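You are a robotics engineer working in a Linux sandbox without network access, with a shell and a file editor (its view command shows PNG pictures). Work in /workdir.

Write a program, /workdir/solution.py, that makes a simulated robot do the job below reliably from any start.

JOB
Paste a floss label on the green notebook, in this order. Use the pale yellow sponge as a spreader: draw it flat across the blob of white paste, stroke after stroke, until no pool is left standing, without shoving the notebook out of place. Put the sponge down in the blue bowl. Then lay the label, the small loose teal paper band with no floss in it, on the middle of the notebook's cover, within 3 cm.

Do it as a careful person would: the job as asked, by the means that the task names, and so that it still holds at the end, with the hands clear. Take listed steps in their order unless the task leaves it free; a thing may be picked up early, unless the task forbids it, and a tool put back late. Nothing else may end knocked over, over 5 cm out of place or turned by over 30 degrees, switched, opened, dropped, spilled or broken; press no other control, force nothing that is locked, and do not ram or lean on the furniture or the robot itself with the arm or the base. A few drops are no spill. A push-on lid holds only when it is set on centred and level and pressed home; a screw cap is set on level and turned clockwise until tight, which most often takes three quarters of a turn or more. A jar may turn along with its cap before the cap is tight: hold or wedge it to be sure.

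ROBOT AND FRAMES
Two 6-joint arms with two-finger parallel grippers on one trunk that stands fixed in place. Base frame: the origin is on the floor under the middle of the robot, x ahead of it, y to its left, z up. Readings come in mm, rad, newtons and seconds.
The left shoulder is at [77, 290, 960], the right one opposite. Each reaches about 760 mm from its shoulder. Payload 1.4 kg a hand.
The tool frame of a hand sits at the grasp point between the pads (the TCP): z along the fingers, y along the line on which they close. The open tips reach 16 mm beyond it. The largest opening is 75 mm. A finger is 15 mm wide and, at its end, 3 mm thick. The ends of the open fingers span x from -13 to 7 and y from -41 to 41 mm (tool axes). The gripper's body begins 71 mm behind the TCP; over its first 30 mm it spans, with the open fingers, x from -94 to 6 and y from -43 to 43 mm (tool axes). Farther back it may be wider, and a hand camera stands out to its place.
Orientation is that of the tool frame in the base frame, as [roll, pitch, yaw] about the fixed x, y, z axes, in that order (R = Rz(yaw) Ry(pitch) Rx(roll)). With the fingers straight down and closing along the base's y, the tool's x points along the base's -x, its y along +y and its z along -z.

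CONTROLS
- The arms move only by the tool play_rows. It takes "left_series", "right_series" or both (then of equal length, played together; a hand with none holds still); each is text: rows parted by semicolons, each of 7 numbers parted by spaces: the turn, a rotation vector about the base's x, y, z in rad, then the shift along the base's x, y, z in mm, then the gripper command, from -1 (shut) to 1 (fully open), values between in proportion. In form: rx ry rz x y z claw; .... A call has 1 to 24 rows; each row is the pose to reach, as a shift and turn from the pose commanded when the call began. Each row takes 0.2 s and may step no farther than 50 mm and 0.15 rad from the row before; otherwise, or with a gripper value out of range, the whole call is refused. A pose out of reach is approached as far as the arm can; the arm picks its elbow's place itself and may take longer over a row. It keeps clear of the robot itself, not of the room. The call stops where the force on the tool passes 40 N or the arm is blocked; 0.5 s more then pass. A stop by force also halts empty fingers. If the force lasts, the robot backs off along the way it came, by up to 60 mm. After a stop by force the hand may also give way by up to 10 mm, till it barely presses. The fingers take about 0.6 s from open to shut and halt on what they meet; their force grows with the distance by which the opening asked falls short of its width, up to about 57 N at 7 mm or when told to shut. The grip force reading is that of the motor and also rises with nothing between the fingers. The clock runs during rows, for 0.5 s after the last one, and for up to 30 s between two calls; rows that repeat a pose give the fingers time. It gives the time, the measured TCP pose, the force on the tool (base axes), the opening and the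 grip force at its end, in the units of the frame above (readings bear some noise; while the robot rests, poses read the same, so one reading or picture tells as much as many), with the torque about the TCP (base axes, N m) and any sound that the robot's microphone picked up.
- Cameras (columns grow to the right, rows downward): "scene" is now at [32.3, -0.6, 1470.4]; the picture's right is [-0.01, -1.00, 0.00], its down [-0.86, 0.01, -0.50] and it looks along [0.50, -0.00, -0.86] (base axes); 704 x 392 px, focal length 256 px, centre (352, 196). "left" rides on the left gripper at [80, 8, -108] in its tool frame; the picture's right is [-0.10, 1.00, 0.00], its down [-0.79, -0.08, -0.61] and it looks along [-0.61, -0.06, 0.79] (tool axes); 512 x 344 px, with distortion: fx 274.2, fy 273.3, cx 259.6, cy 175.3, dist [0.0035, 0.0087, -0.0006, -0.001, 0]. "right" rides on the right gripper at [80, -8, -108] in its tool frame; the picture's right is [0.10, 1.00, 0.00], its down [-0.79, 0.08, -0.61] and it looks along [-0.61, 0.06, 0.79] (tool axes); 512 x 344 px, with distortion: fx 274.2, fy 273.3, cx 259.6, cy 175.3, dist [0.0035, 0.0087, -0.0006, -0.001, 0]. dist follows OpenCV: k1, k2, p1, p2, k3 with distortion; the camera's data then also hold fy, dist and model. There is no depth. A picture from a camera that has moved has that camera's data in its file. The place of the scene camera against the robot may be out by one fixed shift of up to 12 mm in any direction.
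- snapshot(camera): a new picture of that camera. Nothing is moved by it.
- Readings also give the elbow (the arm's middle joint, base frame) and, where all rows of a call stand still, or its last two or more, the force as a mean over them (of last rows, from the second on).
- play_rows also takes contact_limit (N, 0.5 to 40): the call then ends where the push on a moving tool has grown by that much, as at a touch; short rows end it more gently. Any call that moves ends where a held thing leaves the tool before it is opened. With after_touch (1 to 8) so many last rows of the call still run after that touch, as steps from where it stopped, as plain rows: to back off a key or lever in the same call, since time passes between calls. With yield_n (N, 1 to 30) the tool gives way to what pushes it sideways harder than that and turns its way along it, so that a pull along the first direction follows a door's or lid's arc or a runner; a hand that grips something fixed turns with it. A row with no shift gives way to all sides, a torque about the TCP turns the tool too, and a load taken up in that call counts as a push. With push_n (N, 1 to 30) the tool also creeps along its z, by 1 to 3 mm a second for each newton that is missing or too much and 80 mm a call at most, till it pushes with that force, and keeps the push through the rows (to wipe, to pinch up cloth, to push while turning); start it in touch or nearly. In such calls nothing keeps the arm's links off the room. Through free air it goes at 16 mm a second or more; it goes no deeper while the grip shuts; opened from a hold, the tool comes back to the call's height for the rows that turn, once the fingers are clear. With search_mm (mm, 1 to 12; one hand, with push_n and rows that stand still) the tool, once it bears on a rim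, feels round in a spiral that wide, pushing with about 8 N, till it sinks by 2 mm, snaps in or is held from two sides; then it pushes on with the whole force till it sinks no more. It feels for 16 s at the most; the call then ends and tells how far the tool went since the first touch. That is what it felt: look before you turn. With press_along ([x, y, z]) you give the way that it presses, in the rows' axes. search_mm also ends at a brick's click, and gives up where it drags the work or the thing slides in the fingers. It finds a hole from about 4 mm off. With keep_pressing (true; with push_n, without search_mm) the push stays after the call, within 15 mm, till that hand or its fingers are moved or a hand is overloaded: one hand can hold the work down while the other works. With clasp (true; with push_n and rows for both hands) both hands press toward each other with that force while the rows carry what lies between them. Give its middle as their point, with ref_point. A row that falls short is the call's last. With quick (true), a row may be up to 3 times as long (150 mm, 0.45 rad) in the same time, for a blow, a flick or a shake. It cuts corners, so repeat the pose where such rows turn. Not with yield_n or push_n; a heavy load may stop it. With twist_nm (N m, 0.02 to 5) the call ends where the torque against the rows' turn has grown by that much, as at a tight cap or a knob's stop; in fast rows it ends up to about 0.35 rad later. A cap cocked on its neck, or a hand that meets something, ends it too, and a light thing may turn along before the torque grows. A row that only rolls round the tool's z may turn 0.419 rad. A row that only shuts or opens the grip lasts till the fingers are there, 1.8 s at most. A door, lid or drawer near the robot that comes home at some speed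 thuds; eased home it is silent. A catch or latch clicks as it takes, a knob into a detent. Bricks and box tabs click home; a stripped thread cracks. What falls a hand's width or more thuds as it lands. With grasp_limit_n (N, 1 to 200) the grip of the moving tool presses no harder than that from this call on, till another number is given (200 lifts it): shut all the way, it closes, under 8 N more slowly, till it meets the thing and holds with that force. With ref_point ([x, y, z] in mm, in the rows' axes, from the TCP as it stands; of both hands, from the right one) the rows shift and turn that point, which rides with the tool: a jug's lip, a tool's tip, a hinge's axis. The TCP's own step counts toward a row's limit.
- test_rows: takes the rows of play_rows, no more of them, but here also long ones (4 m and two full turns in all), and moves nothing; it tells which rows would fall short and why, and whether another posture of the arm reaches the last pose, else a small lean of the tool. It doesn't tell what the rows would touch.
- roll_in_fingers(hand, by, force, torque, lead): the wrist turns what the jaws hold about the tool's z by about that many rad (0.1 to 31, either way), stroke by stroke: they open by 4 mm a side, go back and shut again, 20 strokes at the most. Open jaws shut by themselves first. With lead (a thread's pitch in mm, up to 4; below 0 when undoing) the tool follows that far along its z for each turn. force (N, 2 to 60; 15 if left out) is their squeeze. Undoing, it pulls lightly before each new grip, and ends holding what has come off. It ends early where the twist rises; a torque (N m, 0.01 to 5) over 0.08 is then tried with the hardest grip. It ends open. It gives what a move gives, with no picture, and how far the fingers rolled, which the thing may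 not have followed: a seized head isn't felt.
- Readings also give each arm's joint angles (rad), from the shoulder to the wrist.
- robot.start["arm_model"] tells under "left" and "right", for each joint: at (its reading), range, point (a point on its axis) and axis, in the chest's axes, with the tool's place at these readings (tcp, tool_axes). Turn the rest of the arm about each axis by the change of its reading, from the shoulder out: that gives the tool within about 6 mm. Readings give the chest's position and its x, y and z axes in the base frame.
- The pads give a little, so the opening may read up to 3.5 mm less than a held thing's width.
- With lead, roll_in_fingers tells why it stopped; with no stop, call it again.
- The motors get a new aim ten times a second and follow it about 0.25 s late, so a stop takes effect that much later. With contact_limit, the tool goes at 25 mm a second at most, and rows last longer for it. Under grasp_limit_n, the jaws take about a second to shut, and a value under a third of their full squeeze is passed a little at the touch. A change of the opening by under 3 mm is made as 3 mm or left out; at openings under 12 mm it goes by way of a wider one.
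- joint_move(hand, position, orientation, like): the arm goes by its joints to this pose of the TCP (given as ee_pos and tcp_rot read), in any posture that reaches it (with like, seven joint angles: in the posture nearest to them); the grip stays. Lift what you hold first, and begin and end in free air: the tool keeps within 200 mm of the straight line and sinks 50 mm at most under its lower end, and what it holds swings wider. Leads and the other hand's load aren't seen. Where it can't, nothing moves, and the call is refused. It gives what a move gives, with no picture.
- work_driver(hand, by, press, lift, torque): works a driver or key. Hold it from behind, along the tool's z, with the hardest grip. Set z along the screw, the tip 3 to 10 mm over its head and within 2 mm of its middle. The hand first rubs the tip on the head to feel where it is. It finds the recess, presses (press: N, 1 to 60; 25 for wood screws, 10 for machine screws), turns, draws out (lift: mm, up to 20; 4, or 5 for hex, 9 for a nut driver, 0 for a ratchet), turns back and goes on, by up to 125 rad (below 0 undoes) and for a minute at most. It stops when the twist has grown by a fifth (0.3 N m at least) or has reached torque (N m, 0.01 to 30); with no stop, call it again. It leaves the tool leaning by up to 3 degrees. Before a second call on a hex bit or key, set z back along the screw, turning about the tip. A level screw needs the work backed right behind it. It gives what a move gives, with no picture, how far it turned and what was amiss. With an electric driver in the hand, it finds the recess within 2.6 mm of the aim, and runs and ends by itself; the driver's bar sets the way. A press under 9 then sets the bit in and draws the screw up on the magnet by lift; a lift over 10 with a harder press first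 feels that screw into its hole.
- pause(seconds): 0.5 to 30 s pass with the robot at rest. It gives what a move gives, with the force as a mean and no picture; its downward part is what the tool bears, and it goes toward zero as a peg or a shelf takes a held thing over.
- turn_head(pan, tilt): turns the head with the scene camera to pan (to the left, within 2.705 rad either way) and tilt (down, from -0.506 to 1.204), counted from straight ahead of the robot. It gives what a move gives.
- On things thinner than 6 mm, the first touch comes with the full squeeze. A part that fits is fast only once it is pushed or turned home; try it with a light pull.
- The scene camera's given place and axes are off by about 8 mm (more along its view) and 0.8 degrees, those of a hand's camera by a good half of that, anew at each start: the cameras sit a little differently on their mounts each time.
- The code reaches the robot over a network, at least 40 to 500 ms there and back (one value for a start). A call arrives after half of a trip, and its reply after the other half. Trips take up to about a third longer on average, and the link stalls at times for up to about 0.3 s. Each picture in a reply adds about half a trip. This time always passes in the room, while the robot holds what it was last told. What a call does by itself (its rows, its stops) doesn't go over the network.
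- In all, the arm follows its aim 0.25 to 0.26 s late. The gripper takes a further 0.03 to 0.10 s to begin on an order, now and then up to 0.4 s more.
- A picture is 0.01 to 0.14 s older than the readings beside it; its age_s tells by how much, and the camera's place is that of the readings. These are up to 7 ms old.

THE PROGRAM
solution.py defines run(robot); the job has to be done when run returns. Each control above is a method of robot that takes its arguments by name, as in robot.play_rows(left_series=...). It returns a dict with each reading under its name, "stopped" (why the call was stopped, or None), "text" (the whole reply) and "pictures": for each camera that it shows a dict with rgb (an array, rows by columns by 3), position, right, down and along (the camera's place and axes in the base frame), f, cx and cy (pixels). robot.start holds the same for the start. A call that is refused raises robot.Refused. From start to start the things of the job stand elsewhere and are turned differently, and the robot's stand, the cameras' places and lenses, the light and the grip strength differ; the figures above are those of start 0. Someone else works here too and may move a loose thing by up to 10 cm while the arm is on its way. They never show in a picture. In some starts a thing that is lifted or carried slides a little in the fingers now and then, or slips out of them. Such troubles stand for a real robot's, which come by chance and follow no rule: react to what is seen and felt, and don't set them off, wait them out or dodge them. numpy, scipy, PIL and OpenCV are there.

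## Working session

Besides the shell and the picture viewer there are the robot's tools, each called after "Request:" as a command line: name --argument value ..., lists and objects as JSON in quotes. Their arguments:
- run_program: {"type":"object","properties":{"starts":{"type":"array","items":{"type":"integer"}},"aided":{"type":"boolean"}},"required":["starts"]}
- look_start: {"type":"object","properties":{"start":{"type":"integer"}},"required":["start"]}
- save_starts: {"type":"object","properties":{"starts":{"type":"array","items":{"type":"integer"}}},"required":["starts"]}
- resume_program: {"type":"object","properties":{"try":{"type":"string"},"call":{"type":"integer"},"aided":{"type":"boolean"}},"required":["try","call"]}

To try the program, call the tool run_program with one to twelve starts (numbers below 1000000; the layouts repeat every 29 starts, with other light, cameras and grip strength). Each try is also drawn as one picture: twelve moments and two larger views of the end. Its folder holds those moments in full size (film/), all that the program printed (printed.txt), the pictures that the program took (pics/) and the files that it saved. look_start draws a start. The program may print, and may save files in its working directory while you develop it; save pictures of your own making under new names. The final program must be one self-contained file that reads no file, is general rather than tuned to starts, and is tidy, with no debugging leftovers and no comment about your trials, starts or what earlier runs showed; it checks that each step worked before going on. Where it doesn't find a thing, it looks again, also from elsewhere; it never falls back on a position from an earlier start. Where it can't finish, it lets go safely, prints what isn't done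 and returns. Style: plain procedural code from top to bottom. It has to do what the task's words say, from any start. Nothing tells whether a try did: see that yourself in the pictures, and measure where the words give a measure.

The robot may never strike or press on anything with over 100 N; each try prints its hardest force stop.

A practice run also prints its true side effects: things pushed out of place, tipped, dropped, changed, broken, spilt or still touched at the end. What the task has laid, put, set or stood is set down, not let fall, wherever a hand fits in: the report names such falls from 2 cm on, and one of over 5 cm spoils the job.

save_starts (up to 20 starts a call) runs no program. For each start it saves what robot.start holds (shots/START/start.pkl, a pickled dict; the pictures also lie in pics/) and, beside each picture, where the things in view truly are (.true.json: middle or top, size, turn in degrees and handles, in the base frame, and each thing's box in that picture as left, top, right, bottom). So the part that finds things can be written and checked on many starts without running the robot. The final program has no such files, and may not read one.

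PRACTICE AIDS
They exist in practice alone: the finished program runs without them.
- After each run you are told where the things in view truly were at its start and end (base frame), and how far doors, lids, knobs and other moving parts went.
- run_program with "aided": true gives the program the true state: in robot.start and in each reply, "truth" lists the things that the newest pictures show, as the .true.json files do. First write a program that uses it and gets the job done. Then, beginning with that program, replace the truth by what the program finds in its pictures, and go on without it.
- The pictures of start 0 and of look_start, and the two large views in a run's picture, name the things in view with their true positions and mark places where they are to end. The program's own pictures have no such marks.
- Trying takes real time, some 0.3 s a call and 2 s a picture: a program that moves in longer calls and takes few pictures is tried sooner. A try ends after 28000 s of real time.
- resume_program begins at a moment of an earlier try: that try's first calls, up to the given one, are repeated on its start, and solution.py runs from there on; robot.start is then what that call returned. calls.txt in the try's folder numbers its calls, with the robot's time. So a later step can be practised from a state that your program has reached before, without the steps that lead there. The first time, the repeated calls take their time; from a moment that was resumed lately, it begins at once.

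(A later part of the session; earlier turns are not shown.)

View /tmp/h.png

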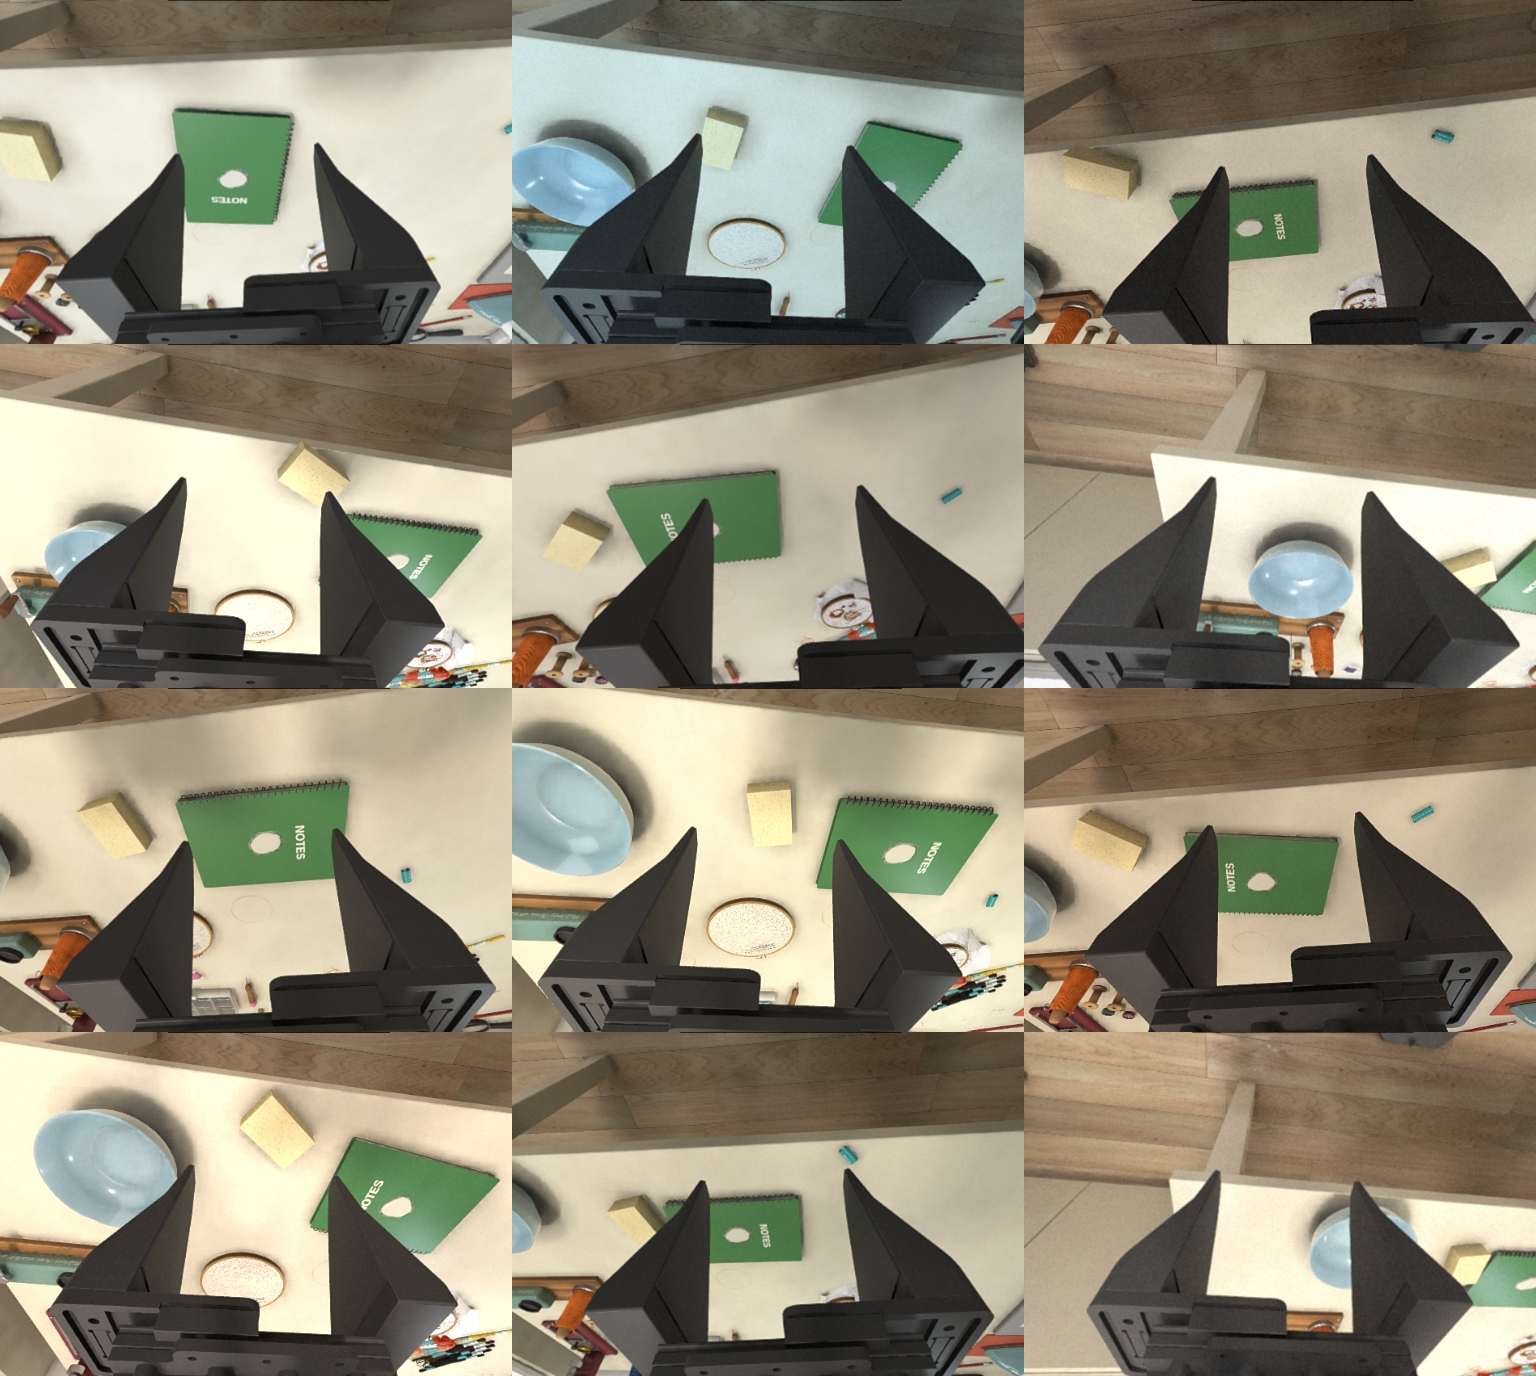

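```bash
cd /workdir; cat > chk.py <<'E'
import json,pickle,glob,numpy as np,cv2
def proj(p,X):
    R=np.array([p['right'],p['down'],p['along']]); c=(np.atleast_2d(X)-p['position'])@R.T
    K=np.array([[p['f'],0,p['cx']],[0,p.get('fy',p['f']),p['cy']],[0,0,1]])
    return cv2.projectPoints(c.astype(float),np.zeros(3),np.zeros(3),K,np.array(p.get('dist',np.zeros(5)),float))[0][:,0]
from scipy.spatial.transform import Rotation as Rot
for s in range(20):
    st=pickle.load(open(f'shots/{s}/start.pkl','rb'))
    for c in ['scene','left','right']:
        p=st['pictures'][c]
        out=''
        for t in json.load(open(f'shots/{s}/pics/000_{c}.true.json'))['things']:
            if t['name']=='pattern notebook' and 'box' in t:
                a=np.radians(t['yaw']);R=np.array([[np.cos(a),-np.sin(a),0],[np.sin(a),np.cos(a),0],[0,0,1]])
                X=np.array([[i,j,k] for i in(-.5,.5) for j in(-.5,.5) for k in(-.5,.5)])*t['size']@R.T+t['centre']
                u=proj(p,X); out=np.round(np.r_[u.min(0),u.max(0)]-t['box'],1)
        if c!='scene':
            R=Rot.from_euler('xyz',st[c+'_tcp_rot']).as_matrix()
            ex=(np.round(R.T@(p['position']-st[c+'_ee_pos']),1),np.round(R.T@p['along'],3),np.round(R.T@p['right'],3))
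        else: ex=''
        print(s,c,p['f'],p['rgb'].shape,out,ex,p.get('dist',''))
E
python3 chk.py
```

```text
0 scene 256.3 (392, 704, 3) [4.1 1.1 3.8 2.3]  
0 left 274.2 (344, 512, 3) [ 6.1 -2.9 10.5  5.9] (array([  80.2,    8.6, -107.6]), array([-0.61, -0.06,  0.79]), array([-0.098,  0.995,  0.   ])) [ 0.0035  0.0087 -0.0006 -0.001   0.    ]
0 right 274.2 (344, 512, 3) [ 8.7  4.2 96.7 12.3] (array([  80.5,   -7.2, -107.5]), array([-0.611,  0.062,  0.79 ]), array([ 0.099,  0.995, -0.001])) [ 0.0035  0.0087 -0.0006 -0.001   0.    ]
1 scene 263.9 (392, 704, 3) [-4.  -1.2 -1.1  0.3]  
1 left 274.2 (344, 512, 3) [10.8  6.9 14.9  8.4] (array([  80.2,    6.9, -108. ]), array([-0.61 , -0.058,  0.79 ]), array([-0.097,  0.995, -0.001])) [ 0.0035  0.0087 -0.0006 -0.001   0.    ]
1 right 274.2 (344, 512, 3) [ 5.   5.9 10.9 16. ] (array([  80.3,   -8.8, -107.6]), array([-0.61 ,  0.062,  0.79 ]), array([ 0.099,  0.995, -0.001])) [ 0.0035  0.0087 -0.0006 -0.001   0.    ]
2 scene 284.9 (392, 704, 3) [2.4 4.4 2.8 9.8]  
2 left 274.2 (344, 512, 3) [  3.2 -18.9   2.7 -17.9] (array([  79.4,    8.6, -107.8]), array([-0.609, -0.06 ,  0.791]), array([-0.098,  0.995,  0.001])) [ 0.0035  0.0087 -0.0006 -0.001   0.    ]
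2 right 274.2 (344, 512, 3) [  6.  -11.7  14.8 -13.1] (array([  79.6,   -6.5, -107.7]), array([-0.609,  0.059,  0.791]), array([0.098, 0.995, 0.001])) [ 0.0035  0.0087 -0.0006 -0.001   0.    ]
3 scene 303.6 (392, 704, 3) [-3.1  1.5 -4.4  2. ]  
3 left 274.2 (344, 512, 3) [12.7  1.2  3.2 -5.5] (array([  80.2,    7.3, -107.8]), array([-0.609, -0.06 ,  0.791]), array([-0.097,  0.995,  0.   ])) [ 0.0035  0.0087 -0.0006 -0.001   0.    ]
3 right 274.2 (344, 512, 3) [ -9.7  -6.  119.2   0. ] (array([  80.3,   -8.6, -107.7]), array([-0.608,  0.061,  0.791]), array([ 0.099,  0.995, -0.   ])) [ 0.0035  0.0087 -0.0006 -0.001   0.    ]
4 scene 316.4 (392, 704, 3) [-2.4  1.6 -2.3  6.2]  
4 left 274.2 (344, 512, 3) [-8.9  2.9 -6.9  6.1] (array([  80.1,    7.8, -108. ]), array([-0.609, -0.061,  0.791]), array([-0.099,  0.995,  0.   ])) [ 0.0035  0.0087 -0.0006 -0.001   0.    ]
4 right 274.2 (344, 512, 3) [ 7.5 -0.5 17.9  4.2] (array([  80.6,   -8.3, -107.8]), array([-0.609,  0.059,  0.791]), array([ 0.096,  0.995, -0.001])) [ 0.0035  0.0087 -0.0006 -0.001   0.    ]
5 scene 296.2 (392, 704, 3) [-5.3 -2.  -5.1  3.9]  
5 left 274.2 (344, 512, 3) [9.6 4.3 8.8 6.3] (array([  79.5,    8.5, -107.9]), array([-0.609, -0.059,  0.791]), array([-0.096,  0.995,  0.   ])) [ 0.0035  0.0087 -0.0006 -0.001   0.    ]
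5 right 274.2 (344, 512, 3) [-5.1 -3.9  0.7 -2.1] (array([  79.3,   -7. , -107.6]), array([-0.609,  0.06 ,  0.791]), array([0.099, 0.995, 0.001])) [ 0.0035  0.0087 -0.0006 -0.001   0.    ]
6 scene 293.5 (392, 704, 3) [-4.5 -2.3 -3.7  0.5]  
6 left 274.2 (344, 512, 3) [-19.8  11.4  -8.6  24.5] (array([  79.2,    8.1, -107.9]), array([-0.609, -0.06 ,  0.791]), array([-0.098,  0.995,  0.   ])) [ 0.0035  0.0087 -0.0006 -0.001   0.    ]
6 right 274.2 (344, 512, 3) [ 11.2   0.2 117.3   7.2] (array([  78.9,   -7.6, -107.3]), array([-0.609,  0.06 ,  0.791]), array([0.099, 0.995, 0.   ])) [ 0.0035  0.0087 -0.0006 -0.001   0.    ]
7 scene 245.8 (392, 704, 3) [6.6 3.2 7.4 4.7]  
7 left 274.2 (344, 512, 3) [ 1.3 -6.6  4.5  0.6] (array([  80.3,    7.1, -107.6]), array([-0.609, -0.06 ,  0.791]), array([-0.098,  0.995, -0.   ])) [ 0.0035  0.0087 -0.0006 -0.001   0.    ]
7 right 274.2 (344, 512, 3) [ 14.4 -25.6 196.6  -8.1] (array([  80.6,   -8.6, -107.7]), array([-0.608,  0.06 ,  0.791]), array([ 0.097,  0.995, -0.   ])) [ 0.0035  0.0087 -0.0006 -0.001   0.    ]
8 scene 305.8 (392, 704, 3) [ 4.7  9.5  1.9 11.3]  
8 left 274.2 (344, 512, 3) [-5.7 12.2 -8.6  8.4] (array([  79.6,    7. , -107.5]), array([-0.609, -0.058,  0.791]), array([-0.096,  0.995, -0.   ])) [ 0.0035  0.0087 -0.0006 -0.001   0.    ]
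8 right 274.2 (344, 512, 3) [-4.7 -1.2  3.5  4.6] (array([  79.7,   -8.7, -107.5]), array([-0.609,  0.061,  0.79 ]), array([ 0.099,  0.995, -0.001])) [ 0.0035  0.0087 -0.0006 -0.001   0.    ]
9 scene 236.4 (392, 704, 3) [-0.6  0.9  0.3 -0.1]  
9 left 274.2 (344, 512, 3) [11.9 -6.9 10.2 -9.2] (array([  79.5,    8.1, -107.6]), array([-0.609, -0.061,  0.791]), array([-0.098,  0.995,  0.002])) [ 0.0035  0.0087 -0.0006 -0.001   0.    ]
9 right 274.2 (344, 512, 3) [2.5 3.5 2.7 8.5] (array([  79.7,   -7.2, -107.1]), array([-0.61 ,  0.057,  0.79 ]), array([0.096, 0.995, 0.002])) [ 0.0035  0.0087 -0.0006 -0.001   0.    ]
10 scene 245.9 (392, 704, 3) [-0.9 -3.7  6.  -3.6]  
10 left 274.2 (344, 512, 3) [1.  3.7 1.3 7.3] (array([  79. ,    7.3, -108. ]), array([-0.609, -0.06 ,  0.791]), array([-0.097,  0.995,  0.001])) [ 0.0035  0.0087 -0.0006 -0.001   0.    ]
10 right 274.2 (344, 512, 3) [-6.9  2.7 11.8  8.9] (array([  79.3,   -8.1, -107.7]), array([-0.609,  0.06 ,  0.791]), array([ 0.097,  0.995, -0.001])) [ 0.0035  0.0087 -0.0006 -0.001   0.    ]
11 scene 261.1 (392, 704, 3) [1.2 1.5 4.2 5.7]  
11 left 274.2 (344, 512, 3) [  4.   -8.7   3.1 -11.8] (array([  79.8,    8.5, -107.7]), array([-0.608, -0.06 ,  0.791]), array([-0.099,  0.995, -0.001])) [ 0.0035  0.0087 -0.0006 -0.001   0.    ]
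11 right 274.2 (344, 512, 3) [-1.8  3.8 73.9  6.4] (array([  79.5,   -7.1, -107.5]), array([-0.609,  0.06 ,  0.791]), array([ 0.096,  0.995, -0.002])) [ 0.0035  0.0087 -0.0006 -0.001   0.    ]
12 scene 290.3 (392, 704, 3) [-2.5 -4.2 -1.9 -2.3]  
12 left 274.2 (344, 512, 3) [-2.9 -5.9 -1.8 -2.4] (array([  79.9,    7.1, -107.8]), array([-0.61 , -0.061,  0.79 ]), array([-0.098,  0.995,  0.001])) [ 0.0035  0.0087 -0.0006 -0.001   0.    ]
12 right 274.2 (344, 512, 3) [-14.6 -23.1 -14.4 -18.7] (array([  79.8,   -8.8, -107.9]), array([-0.61 ,  0.058,  0.79 ]), array([0.096, 0.995, 0.002])) [ 0.0035  0.0087 -0.0006 -0.001   0.    ]
13 scene 314.7 (392, 704, 3) [-1.5  0.6 -1.5  0.6]  
13 left 274.2 (344, 512, 3) [-9.1  4.3 -6.9  9.5] (array([  80.4,    7.9, -107.7]), array([-0.609, -0.059,  0.791]), array([-0.098,  0.995, -0.001])) [ 0.0035  0.0087 -0.0006 -0.001   0.    ]
13 right 274.2 (344, 512, 3) [ 3.2 -1.7 13.6  4. ] (array([  79.4,   -7.4, -106.1]), array([-0.61,  0.06,  0.79]), array([ 0.097,  0.995, -0.001])) [ 0.0035  0.0087 -0.0006 -0.001   0.    ]
14 scene 308.1 (392, 704, 3) [-13.5   3.5  -3.9  12.8]  
14 left 274.2 (344, 512, 3) [-19.    7.6  -5.3  14.7] (array([  79.5,    8.2, -107.7]), array([-0.61, -0.06,  0.79]), array([-0.097,  0.995,  0.001])) [ 0.0035  0.0087 -0.0006 -0.001   0.    ]
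14 right 274.2 (344, 512, 3) [-32.7   2.8  65.3   5.2] (array([  78.8,   -7.3, -107.6]), array([-0.61 ,  0.059,  0.79 ]), array([0.098, 0.995, 0.001])) [ 0.0035  0.0087 -0.0006 -0.001   0.    ]
15 scene 246.0 (392, 704, 3) [-1.4 -5.8 -0.1 -2.5]  
15 left 274.2 (344, 512, 3) [-4.5 -1.   0.7  7.1] (array([  79.4,    8.5, -107.8]), array([-0.609, -0.061,  0.791]), array([-0.098,  0.995,  0.001])) [ 0.0035  0.0087 -0.0006 -0.001   0.    ]
15 right 274.2 (344, 512, 3) [-12.5  -7.8 -14.5  -6.4] (array([  79.5,   -7.1, -107.4]), array([-0.61 ,  0.059,  0.79 ]), array([0.097, 0.995, 0.001])) [ 0.0035  0.0087 -0.0006 -0.001   0.    ]
16 scene 238.1 (392, 704, 3) [-0.1  0.6  0.5  1.7]  
16 left 274.2 (344, 512, 3) [  6.8  -9.3   7.3 -10. ] (array([  80.9,    8.4, -108. ]), array([-0.61 , -0.059,  0.79 ]), array([-0.097,  0.995, -0.   ])) [ 0.0035  0.0087 -0.0006 -0.001   0.    ]
16 right 274.2 (344, 512, 3) [-0.9  6.6 93.4 11.8] (array([  80.9,   -7.3, -107.5]), array([-0.61,  0.06,  0.79]), array([ 0.098,  0.995, -0.   ])) [ 0.0035  0.0087 -0.0006 -0.001   0.    ]
17 scene 278.6 (392, 704, 3) [-2.6  3.  -4.2  4.2]  
17 left 274.2 (344, 512, 3) [13.8 -9.4 10.8 -8.8] (array([  80.7,    7.9, -108.1]), array([-0.61 , -0.057,  0.79 ]), array([-0.095,  0.995, -0.002])) [ 0.0035  0.0087 -0.0006 -0.001   0.    ]
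17 right 274.2 (344, 512, 3) [ -6.8 -12.3 -13.8  -9.9] (array([  80.9,   -7.5, -107.6]), array([-0.608,  0.062,  0.791]), array([ 0.099,  0.995, -0.002])) [ 0.0035  0.0087 -0.0006 -0.001   0.    ]
18 scene 258.7 (392, 704, 3) [-4.7 -3.7 -5.   0.1]  
18 left 274.2 (344, 512, 3) [-30.   -0.5 -12.7   0.4] (array([  80.5,    7.7, -107.6]), array([-0.611, -0.058,  0.79 ]), array([-0.096,  0.995, -0.001])) [ 0.0035  0.0087 -0.0006 -0.001   0.    ]
18 right 274.2 (344, 512, 3) [-8.6  2.4 -4.8 12.1] (array([  81. ,   -7.5, -107.7]), array([-0.609,  0.061,  0.791]), array([ 0.098,  0.995, -0.001])) [ 0.0035  0.0087 -0.0006 -0.001   0.    ]
19 scene 289.0 (392, 704, 3) [-5.   1.9 -2.6  5.3]  
19 left 274.2 (344, 512, 3) [-10.9   0.1  -5.5   5.9] (array([  79.8,    6.9, -108. ]), array([-0.61 , -0.059,  0.79 ]), array([-0.096,  0.995, -0.   ])) [ 0.0035  0.0087 -0.0006 -0.001   0.    ]
19 right 274.2 (344, 512, 3) [ 1.8 -1.   4.8  4.8] (array([  80. ,   -8.6, -107.6]), array([-0.61 ,  0.059,  0.79 ]), array([0.099, 0.995, 0.001])) [ 0.0035  0.0087 -0.0006 -0.001   0.    ]
```

```bash
cd /workdir; cat > lib0.py <<'E'
import numpy as np, pickle, cv2
from scipy.spatial.transform import Rotation as Rot
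LOG=[]
S={}
def note(r,tag=''):
    S.update({k:v for k,v in r.items() if k not in('pictures',)})
    LOG.append((tag,r))
    return r
def dump():
    pickle.dump(LOG,open('log.pkl','wb'))
def pose(h):
    return np.array(S[h+'_ee_pos'],float), Rot.from_euler('xyz',S[h+'_tcp_rot']).as_matrix()
def down(yaw=0.,lean=0.):
    return Rot.from_euler('z',yaw).as_matrix()@Rot.from_euler('y',lean).as_matrix()@np.diag([-1.,1,-1])
GRIP={'left':1.,'right':1.}
def rows(h,dp,dr,grip=None,step=40,hold=1,n=None):
    if grip is not None: GRIP[h]=grip
    n=n or max(1,int(np.ceil(max(np.linalg.norm(dp)/step,np.linalg.norm(dr)/0.13))))
    fr=[(i+1)/n for i in range(n)]+[1.]*hold
    return [np.r_[np.array(dr)*f,np.array(dp)*f,GRIP[h]] for f in fr]
def txt(rs): return '; '.join(' '.join('%.4f'%v for v in r) for r in rs)
def shift(robot,h,dp,dr=(0,0,0),grip=None,step=40,hold=1,n=None,tag='',**kw):
    r=note(robot.play_rows(**{h+'_series':txt(rows(h,dp,dr,grip,step,hold,n))},**kw),tag)
    print(tag,h,'t',r['t'],r[h+'_ee_pos'],r[h+'_tcp_rot'],'F',r[h+'_wrist_force'],'T',r[h+'_ft_torque'],'gap',r[h+'_finger_gap'],r[h+'_gripper_force'],r['stopped'],list(r['pictures']))
    return r
def go(robot,h,p,R,grip=None,tag='',**kw):
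    p0,R0=pose(h)
    return shift(robot,h,np.array(p)-p0,Rot.from_matrix(R@R0.T).as_rotvec(),grip,tag=tag,**kw)
def snap(robot,c,tag=''):
    r=robot.snapshot(camera=c); LOG.append((tag or 'snap',r)); return r
E
cat lib0.py > solution.py; cat >> solution.py <<'E'
def run(robot):
    note(robot.start,'start')
    print(robot.start.keys())
    r=go(robot,'left',[200,480,1050],down(0.6),tag='parkL'); print(r['text']); print(r.keys())
    go(robot,'right',[200,-480,1050],down(-0.6),tag='parkR')
    r=note(robot.turn_head(pan=0,tilt=1.0),'head'); print(r['text'],list(r['pictures']))
    r=snap(robot,'scene'); print(r['text'],r.keys())
    T={t['name']:t for t in r['truth'] if 'centre' in t}
    print(T)
    nb=np.array(T['pattern notebook']['centre']);sp=np.array(T['dabbing sponge']['centre']);lb=np.array(T['empty skein band']['centre'])
    go(robot,'right',nb+[-100,0,150],down(0),tag='nb1'); snap(robot,'right')
    go(robot,'right',nb+[-40,0,60],down(0),tag='nb2'); snap(robot,'right')
    go(robot,'right',nb+[0,0,120],down(0,0.5),tag='nb3'); snap(robot,'right')
    go(robot,'right',sp+[-30,0,80],down(0),tag='sp1'); snap(robot,'right')
    go(robot,'left',lb+[-30,0,100],down(0),tag='lb1'); snap(robot,'left')
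    go(robot,'left',lb+[-10,0,45],down(0),tag='lb2'); snap(robot,'left')
    shift(robot,'left',[0,0,0],grip=-0.3,hold=3,tag='half'); snap(robot,'left')
    shift(robot,'left',[0,0,0],grip=-1,hold=3,tag='shut'); snap(robot,'left')
    snap(robot,'scene')
    dump()
E
```

```text
(no output)
```

Request:
run_program --starts '[0]' --aided true

```text
start 0: the program ran to its end; ended at 28 s after 21 calls; force stops 0; side effects: none; picture: runs/003_start0/film.png
truly, at the start (base frame, mm): dabbing sponge middle [485.0, -141.0, 774.0]; water bowl top [563.0, -369.0, 765.0], turned 86.0 degrees; pattern notebook middle [540.0, 50.0, 766.0], turned 0.0 degrees; water bowl middle [563.0, -369.0, 788.0], turned 86.0 degrees
truly, at the end (base frame, mm): dabbing sponge middle [485.0, -141.0, 774.0]; empty skein band middle [451.0, 246.0, 763.0], turned 25.0 degrees; pattern notebook middle [540.0, 50.0, 766.0], turned 0.0 degrees; water bowl middle [563.0, -369.0, 788.0], turned 86.0 degrees; practice hoop middle [740.0, -148.0, 765.0], turned -70.0 degrees; floss cone middle [715.0, -320.0, 824.0], turned -90.0 degrees; linen cloth middle [786.0, 284.0, 764.0], its own corners [[738.0, 260.0, 788.0], [748.0, 189.0, 762.0], [857.0, 205.0, 761.0], [841.0, 383.0, 760.0]], 95% lying open; tiger embroidery hoop middle [814.0, 251.0, 767.0], turned -90.0 degrees
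truly, parts that move: winder chuck turns from 0 (shut) to 360 (open) degrees: 0 at the start, 0 to 0 on the way, 0 at the end; practice hoop screw turns from -360 (shut) to 0 (open) degrees: 0 at the start, 0 to 0 on the way, 0 at the end
 75.0 0.1 None []
t: 5.7
left_ee_pos: [216.1, 422.2, 1031.8]
left_tcp_rot: [-3.141, 0.005, -2.641]
left_wrist_force: [-2.2, -1.8, -2.5]
left_ft_torque: [0.03, -0.04, 0.04]
left_finger_gap: 75.0
left_gripper_force: 0.1
left_joint angles: [-0.635, -0.101, 0.0, 1.712, 1.524, 1.569, -0.136]
left_elbow: [55.0, 296.0, 1223.2]
right_ee_pos: [216.7, -478.9, 1033.2]
right_tcp_rot: [-3.135, -0.007, 2.753]
right_wrist_force: [-0.6, 1.1, -1.9]
right_ft_torque: [-0.06, -0.01, 0.04]
right_finger_gap: 75.0
right_gripper_force: 0.0
right_joint angles: [-0.775, 0.044, 0.0, 1.571, 1.531, 1.58, -0.386]
right_elbow: [82.1, -322.1, 1223.9]
chest position: [0.1, -0.1, 960.1]
chest axes: [[1.0, 0.0, 0.0], [0.0, 1.0, 0.0], [0.0, 0.0, 1.0]]
head pan, tilt: [0.0, 1.0] []
taken dict_keys(['stopped', 'text', 'taken', 'truth', 'pictures'])
{'dabbing sponge': {'name': 'dabbing sponge', 'centre': [485.0, -141.0, 774.0], 'corners': [[525.0, -153.0, 770.0], [511.0, -108.0, 779.0], [444.0, -130.0, 778.0], [458.0, -174.0, 769.0]], 'top_z': 788.0}, 'empty skein band': {'name': 'empty skein band', 'centre': [451.0, 246.0, 763.0], 'size': [29.0, 20.0, 6.0], 'yaw': 25.0, 'tilt': 0, 'foot_top_z': [760.0, 766.0]}, 'pattern notebook': {'name': 'pattern notebook', 'centre': [540.0, 50.0, 766.0], 'size': [155.0, 210.0, 13.0], 'yaw': 0.0, 'tilt': 0, 'foot_top_z': [760.0, 773.0]}, 'water bowl': {'name': 'water bowl', 'centre': [563.0, -369.0, 788.0], 'size': [156.0, 152.0, 56.0], 'yaw': 86.0, 'tilt': 0, 'foot_top_z': [760.0, 816.0]}}
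nb1 right t 10.2 [411.1, -21.0, 934.7] [3.131, 0.021, 3.079] F [6.3, 3.8, 2.8] T [-0.05, 0.04, 0.0] gap 75.0 0.1 None []
nb2 right t 11.8 [417.9, -15.2, 918.9] [3.135, 0.019, 3.084] F [-6.6, -3.9, -1.4] T [0.01, 0.04, 0.0] gap 75.0 0.0 None []
nb3 right t 13.5 [418.0, -15.1, 919.0] [3.133, 0.019, 3.084] F [-4.5, -4.0, -1.8] T [-0.03, 0.02, -0.02] gap 75.0 0.0 None []
sp1 right t 15.9 [454.8, -140.7, 844.4] [-3.133, -0.011, 3.14] F [5.0, 3.1, -0.1] T [-0.07, 0.01, -0.03] gap 75.0 0.1 None []
lb1 left t 19.1 [420.4, 248.3, 869.1] [-3.138, -0.002, -3.14] F [-6.0, 1.6, -0.3] T [0.01, 0.01, 0.0] gap 75.0 0.1 None []
lb2 left t 21.2 [440.3, 245.3, 808.2] [-3.138, -0.004, -3.14] F [-4.4, 1.0, 1.0] T [0.01, 0.05, 0.02] gap 75.0 0.0 None []
half left t 23.9 [441.2, 245.1, 807.5] [3.14, -0.003, 3.138] F [-5.5, -0.1, 1.0] T [0.03, 0.03, 0.01] gap 26.2 0.0 None []
shut left t 26.4 [441.5, 245.0, 807.5] [3.14, -0.002, 3.138] F [-3.5, 1.8, -0.5] T [0.0, 0.01, 0.0] gap 0.0 41.9 None []
```

```bash
cd /workdir; ls -R runs/003_start0; head -c 3500 runs/003_start0/printed.txt; cat runs/003_start0/calls.txt; python3 -c "
import pickle
L=pickle.load(open('runs/003_start0/log.pkl','rb'))
for t,r in L:
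    if t in('nb1','nb2','nb3','parkR'): print(t,r['text'])
"
```

```text
runs/003_start0:
calls.txt
film
film.png
log.pkl
pics
printed.txt
solution.py

runs/003_start0/film:
00_0s.png
01_6s.png
02_6s.png
03_6s.png
04_12s.png
05_12s.png
06_19s.png
07_19s.png
08_24s.png
09_27s.png
10_27s.png
11_28s.png

runs/003_start0/pics:
000_left.json
000_left.png
000_right.json
000_right.png
000_scene.json
000_scene.png
005_scene.json
005_scene.png
007_right.json
007_right.png
010_right.json
010_right.png
012_right.json
012_right.png
014_right.json
014_right.png
017_left.json
017_left.png
019_left.json
019_left.png
021_left.json
021_left.png
024_left.json
024_left.png
025_scene.json
025_scene.png
dict_keys(['stopped', 'text', 't', 'left_ee_pos', 'left_tcp_rot', 'left_wrist_force', 'left_ft_torque', 'left_finger_gap', 'left_gripper_force', 'left_joint angles', 'left_elbow', 'right_ee_pos', 'right_tcp_rot', 'right_wrist_force', 'right_ft_torque', 'right_finger_gap', 'right_gripper_force', 'right_joint angles', 'right_elbow', 'chest position', 'chest axes', 'head pan, tilt', 'truth', 'pictures', 'arm_model'])
parkL left t 2.5 [216.0, 422.1, 1031.7] [-3.141, 0.005, -2.641] F [-2.1, -1.4, -2.5] T [0.04, -0.03, 0.0] gap 75.0 0.1 None []
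t: 2.5
left_ee_pos: [216.0, 422.1, 1031.7]
left_tcp_rot: [-3.141, 0.005, -2.641]
left_wrist_force: [-2.1, -1.4, -2.5]
left_ft_torque: [0.04, -0.03, 0.0]
left_finger_gap: 75.0
left_gripper_force: 0.1
left_joint angles: [-0.635, -0.101, 0.0, 1.714, 1.524, 1.569, -0.136]
left_elbow: [55.0, 296.0, 1223.2]
left hand out of reach, approached as far as the arm can: row 9 (row 9: joint 4 at its end (1 is at the shoulder); short by 25.0 mm and 0.035 rad)
right_ee_pos: [252.0, -475.8, 1008.2]
right_tcp_rot: [-3.126, -0.002, 3.138]
right_wrist_force: [-0.1, 1.2, 0.0]
right_ft_torque: [-0.01, 0.02, 0.01]
right_finger_gap: 75.0
right_gripper_force: 0.1
right_joint angles: [-0.634, 0.08, 0.0, 1.63, 1.422, 1.585, -0.63]
right_elbow: [93.1, -324.0, 1222.9]
left joints allow a turn about the tool's z of: [0.698, -1.047]
chest position: [0.1, -0.1, 960.1]
chest axes: [[1.0, 0.0, 0.0], [0.0, 1.0, 0.0], [0.0, 0.0, 1.0]]
head pan, tilt: [-0.009, 1.042]
dict_keys(['stopped', 'text', 't', 'left_ee_pos', 'left_tcp_rot', 'left_wrist_force', 'left_ft_torque', 'left_finger_gap', 'left_gripper_force', 'left_joint angles', 'left_elbow', 'left hand out of reach, approached as far as the arm can', 'right_ee_pos', 'right_tcp_rot', 'right_wrist_force', 'right_ft_torque', 'right_finger_gap', 'right_gripper_force', 'right_joint angles', 'right_elbow', "left joints allow a turn about the tool's z of", 'chest position', 'chest axes', 'head pan, tilt', 'truth', 'pictures'])
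parkR right t 4.2 [216.8, -478.7, 1033.1] [-3.135, -0.007, 2.753] F [-0.9, 0.9, -3.2] T [-0.08, 0.02, -0.01] gap 75.0 0.1 None []
t: 5.7
left_ee_pos: [216.1, 422.2, 1031.8]
left_tcp_rot: [-3.141, 0.005, -2.641]
left_wrist_force: [-2.2, -1.8, -2.5]
left_ft_torque: [0.03, -0.04, 0.04]
left_finger_gap: 75.0
left_gripper_force: 0.1
left_joint angles: [-0.635, -0.101, 0.0, 1.712, 1.524, 1.569, -0.136]
left_elbow: [55.0, 296.0, 1223.2]
right_ee_pos: [216.7, -478.9, 1033.2]
right_tcp_rot: [-3.135, -0.007, 2.753]
right_wrist_force: [-0.6, 1.1, -1.9]
right_ft_torque: [-0.06, -0.01, 0.04]
right_finger_gap: 75.0
right_gripper_force: 0.0
right_joint angles: [-0.775, 0.044, 0.0, 1.571, 1.531, 1.58, -0.386]
right_elbow: [82.1, -322.1, 1223.9]
chest position: [0.1, -0.1, 960.1]
chest axes: [[1.0, 0.0, 0.0], [0.0, 1.0, 0.0], [0.0, 0.0, 1.0]]
head pan, tilt: [0.0, 1.0] []
taken dict_keys(['stopped', 'text', 'taken', 'truth', 'pictures'])
{'dabbing sponge': {'name': 'dabbing sponge', 'centre': [485.0, -141.0, 774.0], 'corners': [[525.0, -153.0, 770.0], [511.0, -108.0, 779.0], [444.0, -130.0, 778.0], [458.0, -174.0, 769.0]], 'top_z': 788.0}, 'empty skein band': {'name': 'empty skein band', 'centre': [451.0, 246.0, 763.0], 'size': [29.0, 20.0, 6.0], 'yaw': 25.0, 'tilt': 0, 'foot_top_z': [760.0, 766.0]}, 'pattern notebook': {'name': 'pattern notebook', 'centre': [540.0, 50.0, 766.0], 'size': [155.0, 210.0, 13.0], 'yaw': 0.0, 'tilt': 0, 'foot_top_z': [760.0, 773.0]}, 'water bowl': {'name': '1 2.5 s play_rows
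2 4.2 s play_rows
3 5.7 s turn_head
4 6.1 s snapshot
5 10.2 s play_rows
6 10.6 s snapshot
7 11.8 s play_rows
8 12.2 s snapshot
9 13.5 s play_rows
10 13.9 s snapshot
11 15.9 s play_rows
12 16.3 s snapshot
13 19.1 s play_rows
14 19.5 s snapshot
15 21.2 s play_rows
16 21.6 s snapshot
17 23.9 s play_rows
18 24.3 s snapshot
19 26.4 s play_rows
20 26.8 s snapshot
21 27.4 s snapshot
parkR t: 4.2
left_ee_pos: [216.1, 422.2, 1031.7]
left_tcp_rot: [-3.141, 0.005, -2.641]
left_wrist_force: [-2.0, -2.0, -1.1]
left_ft_torque: [0.04, -0.06, 0.02]
left_finger_gap: 75.0
left_gripper_force: 0.1
left_joint angles: [-0.635, -0.101, 0.0, 1.714, 1.524, 1.569, -0.136]
left_elbow: [55.0, 296.0, 1223.2]
right_ee_pos: [216.8, -478.7, 1033.1]
right_tcp_rot: [-3.135, -0.007, 2.753]
right_wrist_force: [-0.9, 0.9, -3.2]
right_ft_torque: [-0.08, 0.02, -0.01]
right_finger_gap: 75.0
right_gripper_force: 0.1
right_joint angles: [-0.773, 0.044, 0.0, 1.571, 1.531, 1.58, -0.386]
right_elbow: [83.0, -322.0, 1224.1]
right hand out of reach, approached as far as the arm can: row 4 (row 4: joint 4 at its end (1 is at the shoulder); short by 10.0 mm and 0.087 rad)
right joints allow a turn about the tool's z of: [2.269, -1.396]
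chest position: [0.1, -0.1, 960.1]
chest axes: [[1.0, 0.0, 0.0], [0.0, 1.0, 0.0], [0.0, 0.0, 1.0]]
head pan, tilt: [-0.009, 1.042]
nb1 t: 10.2
left_ee_pos: [216.2, 422.3, 1032.0]
left_tcp_rot: [-3.141, 0.005, -2.642]
left_wrist_force: [-1.3, -2.3, -2.3]
left_ft_torque: [0.04, -0.01, 0.04]
left_finger_gap: 75.0
left_gripper_force: 0.1
left_joint angles: [-0.635, -0.101, 0.0, 1.712, 1.524, 1.569, -0.136]
left_elbow: [55.0, 296.0, 1223.2]
right_ee_pos: [411.1, -21.0, 934.7]
right_tcp_rot: [3.131, 0.021, 3.079]
right_wrist_force: [6.3, 3.8, 2.8]
right_ft_torque: [-0.05, 0.04, 0.0]
right_finger_gap: 75.0
right_gripper_force: 0.1
right_joint angles: [0.613, 0.923, 0.0, 0.66, 1.536, 1.576, 0.674]
right_elbow: [249.0, -166.9, 1118.9]
right hand out of reach, approached as far as the arm can: row 14 (row 14: joint 4 at its end (1 is at the shoulder); short by 41.0 mm and 0.035 rad)
right joints allow a turn about the tool's z of: [1.396, 0.0]
chest position: [0.1, -0.1, 960.1]
chest axes: [[1.0, 0.0, 0.0], [0.0, 1.0, 0.0], [0.0, 0.0, 1.0]]
head pan, tilt: [0.0, 1.0]
nb2 t: 11.8
left_ee_pos: [216.2, 422.3, 1032.0]
left_tcp_rot: [3.141, 0.007, -2.641]
left_wrist_force: [-3.2, -1.6, -2.3]
left_ft_torque: [0.04, -0.01, 0.03]
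left_finger_gap: 75.0
left_gripper_force: 0.0
left_joint angles: [-0.635, -0.101, 0.0, 1.712, 1.524, 1.569, -0.136]
left_elbow: [55.0, 296.0, 1223.2]
right_ee_pos: [417.9, -15.2, 918.9]
right_tcp_rot: [3.135, 0.019, 3.084]
right_wrist_force: [-6.6, -3.9, -1.4]
right_ft_torque: [0.01, 0.04, 0.0]
right_finger_gap: 75.0
right_gripper_force: 0.0
right_joint angles: [0.614, 0.984, 0.0, 0.611, 1.527, 1.576, 0.672]
right_elbow: [255.9, -162.1, 1106.0]
right hand out of reach, approached as far as the arm can: row 1 (row 1: joint 4 at its end (1 is at the shoulder); short by 20.0 mm and 0.017 rad)
right joints allow a turn about the tool's z of: [1.396, 0.0]
chest position: [0.1, -0.1, 960.1]
chest axes: [[1.0, 0.0, 0.0], [0.0, 1.0, 0.0], [0.0, 0.0, 1.0]]
head pan, tilt: [0.0, 1.0]
nb3 t: 13.5
left_ee_pos: [216.3, 422.4, 1032.0]
left_tcp_rot: [3.141, 0.007, -2.641]
left_wrist_force: [-1.3, -1.4, -1.6]
left_ft_torque: [0.02, -0.05, 0.0]
left_finger_gap: 75.0
left_gripper_force: 0.1
left_joint angles: [-0.635, -0.101, 0.0, 1.712, 1.525, 1.569, -0.136]
left_elbow: [55.0, 296.0, 1223.2]
right_ee_pos: [418.0, -15.1, 919.0]
right_tcp_rot: [3.133, 0.019, 3.084]
right_wrist_force: [-4.5, -4.0, -1.8]
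right_ft_torque: [-0.03, 0.02, -0.02]
right_finger_gap: 75.0
right_gripper_force: 0.0
right_joint angles: [0.614, 0.984, 0.0, 0.611, 1.527, 1.576, 0.672]
right_elbow: [255.9, -162.1, 1106.0]
right hand out of reach, approached as far as the arm can: row 1 (row 1: joint 4 at its end (1 is at the shoulder); short by 28.0 mm and 0.105 rad)
right joints allow a turn about the tool's z of: [1.396, 0.0]
chest position: [0.1, -0.1, 960.1]
chest axes: [[1.0, 0.0, 0.0], [0.0, 1.0, 0.0], [0.0, 0.0, 1.0]]
head pan, tilt: [0.0, 1.0]
```

View /workdir/runs/003_start0/film.png

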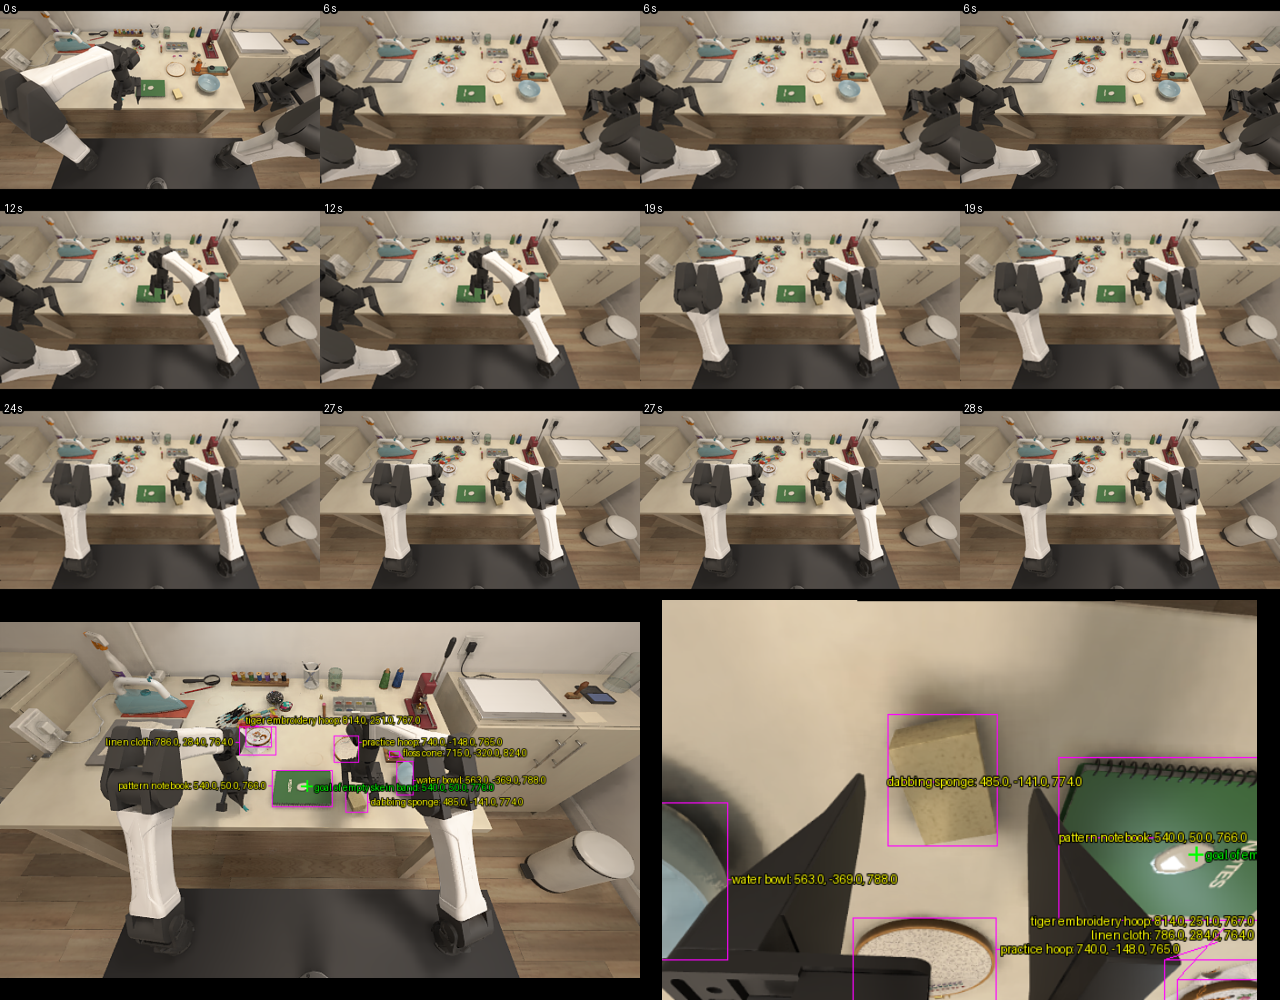

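```bash
cd /workdir; cat > mont.py <<'E'
import sys
from PIL import Image,ImageDraw
def mont(files,out,cols=3,scale=1.0):
    ims=[Image.open(f).convert('RGB') for f in files]
    w=max(i.width for i in ims);h=max(i.height for i in ims)
    w=int(w*scale);h=int(h*scale)
    W=Image.new('RGB',(w*cols,h*((len(ims)+cols-1)//cols)))
    for k,im in enumerate(ims):
        im=im.resize((int(im.width*scale),int(im.height*scale)),Image.LANCZOS)
        ImageDraw.Draw(im).text((3,3),'/'.join(files[k].split('/')[-3::2]),fill=(255,0,0))
        W.paste(im,((k%cols)*w,(k//cols)*h))
    W.save(out)
if __name__=='__main__':
    mont(sys.argv[4:],sys.argv[1],int(sys.argv[2]),float(sys.argv[3]))
E
P=runs/003_start0/pics; python3 mont.py /tmp/a.png 2 1.3 $P/010_right.png $P/014_right.png $P/017_left.png $P/019_left.png $P/021_left.png $P/024_left.png; python3 -c "
from PIL import Image
Image.open('$P/005_scene.png').crop((150,40,560,260)).resize((1230,660),Image.LANCZOS).save('/tmp/b.png')"
```

```text
(no output)
```

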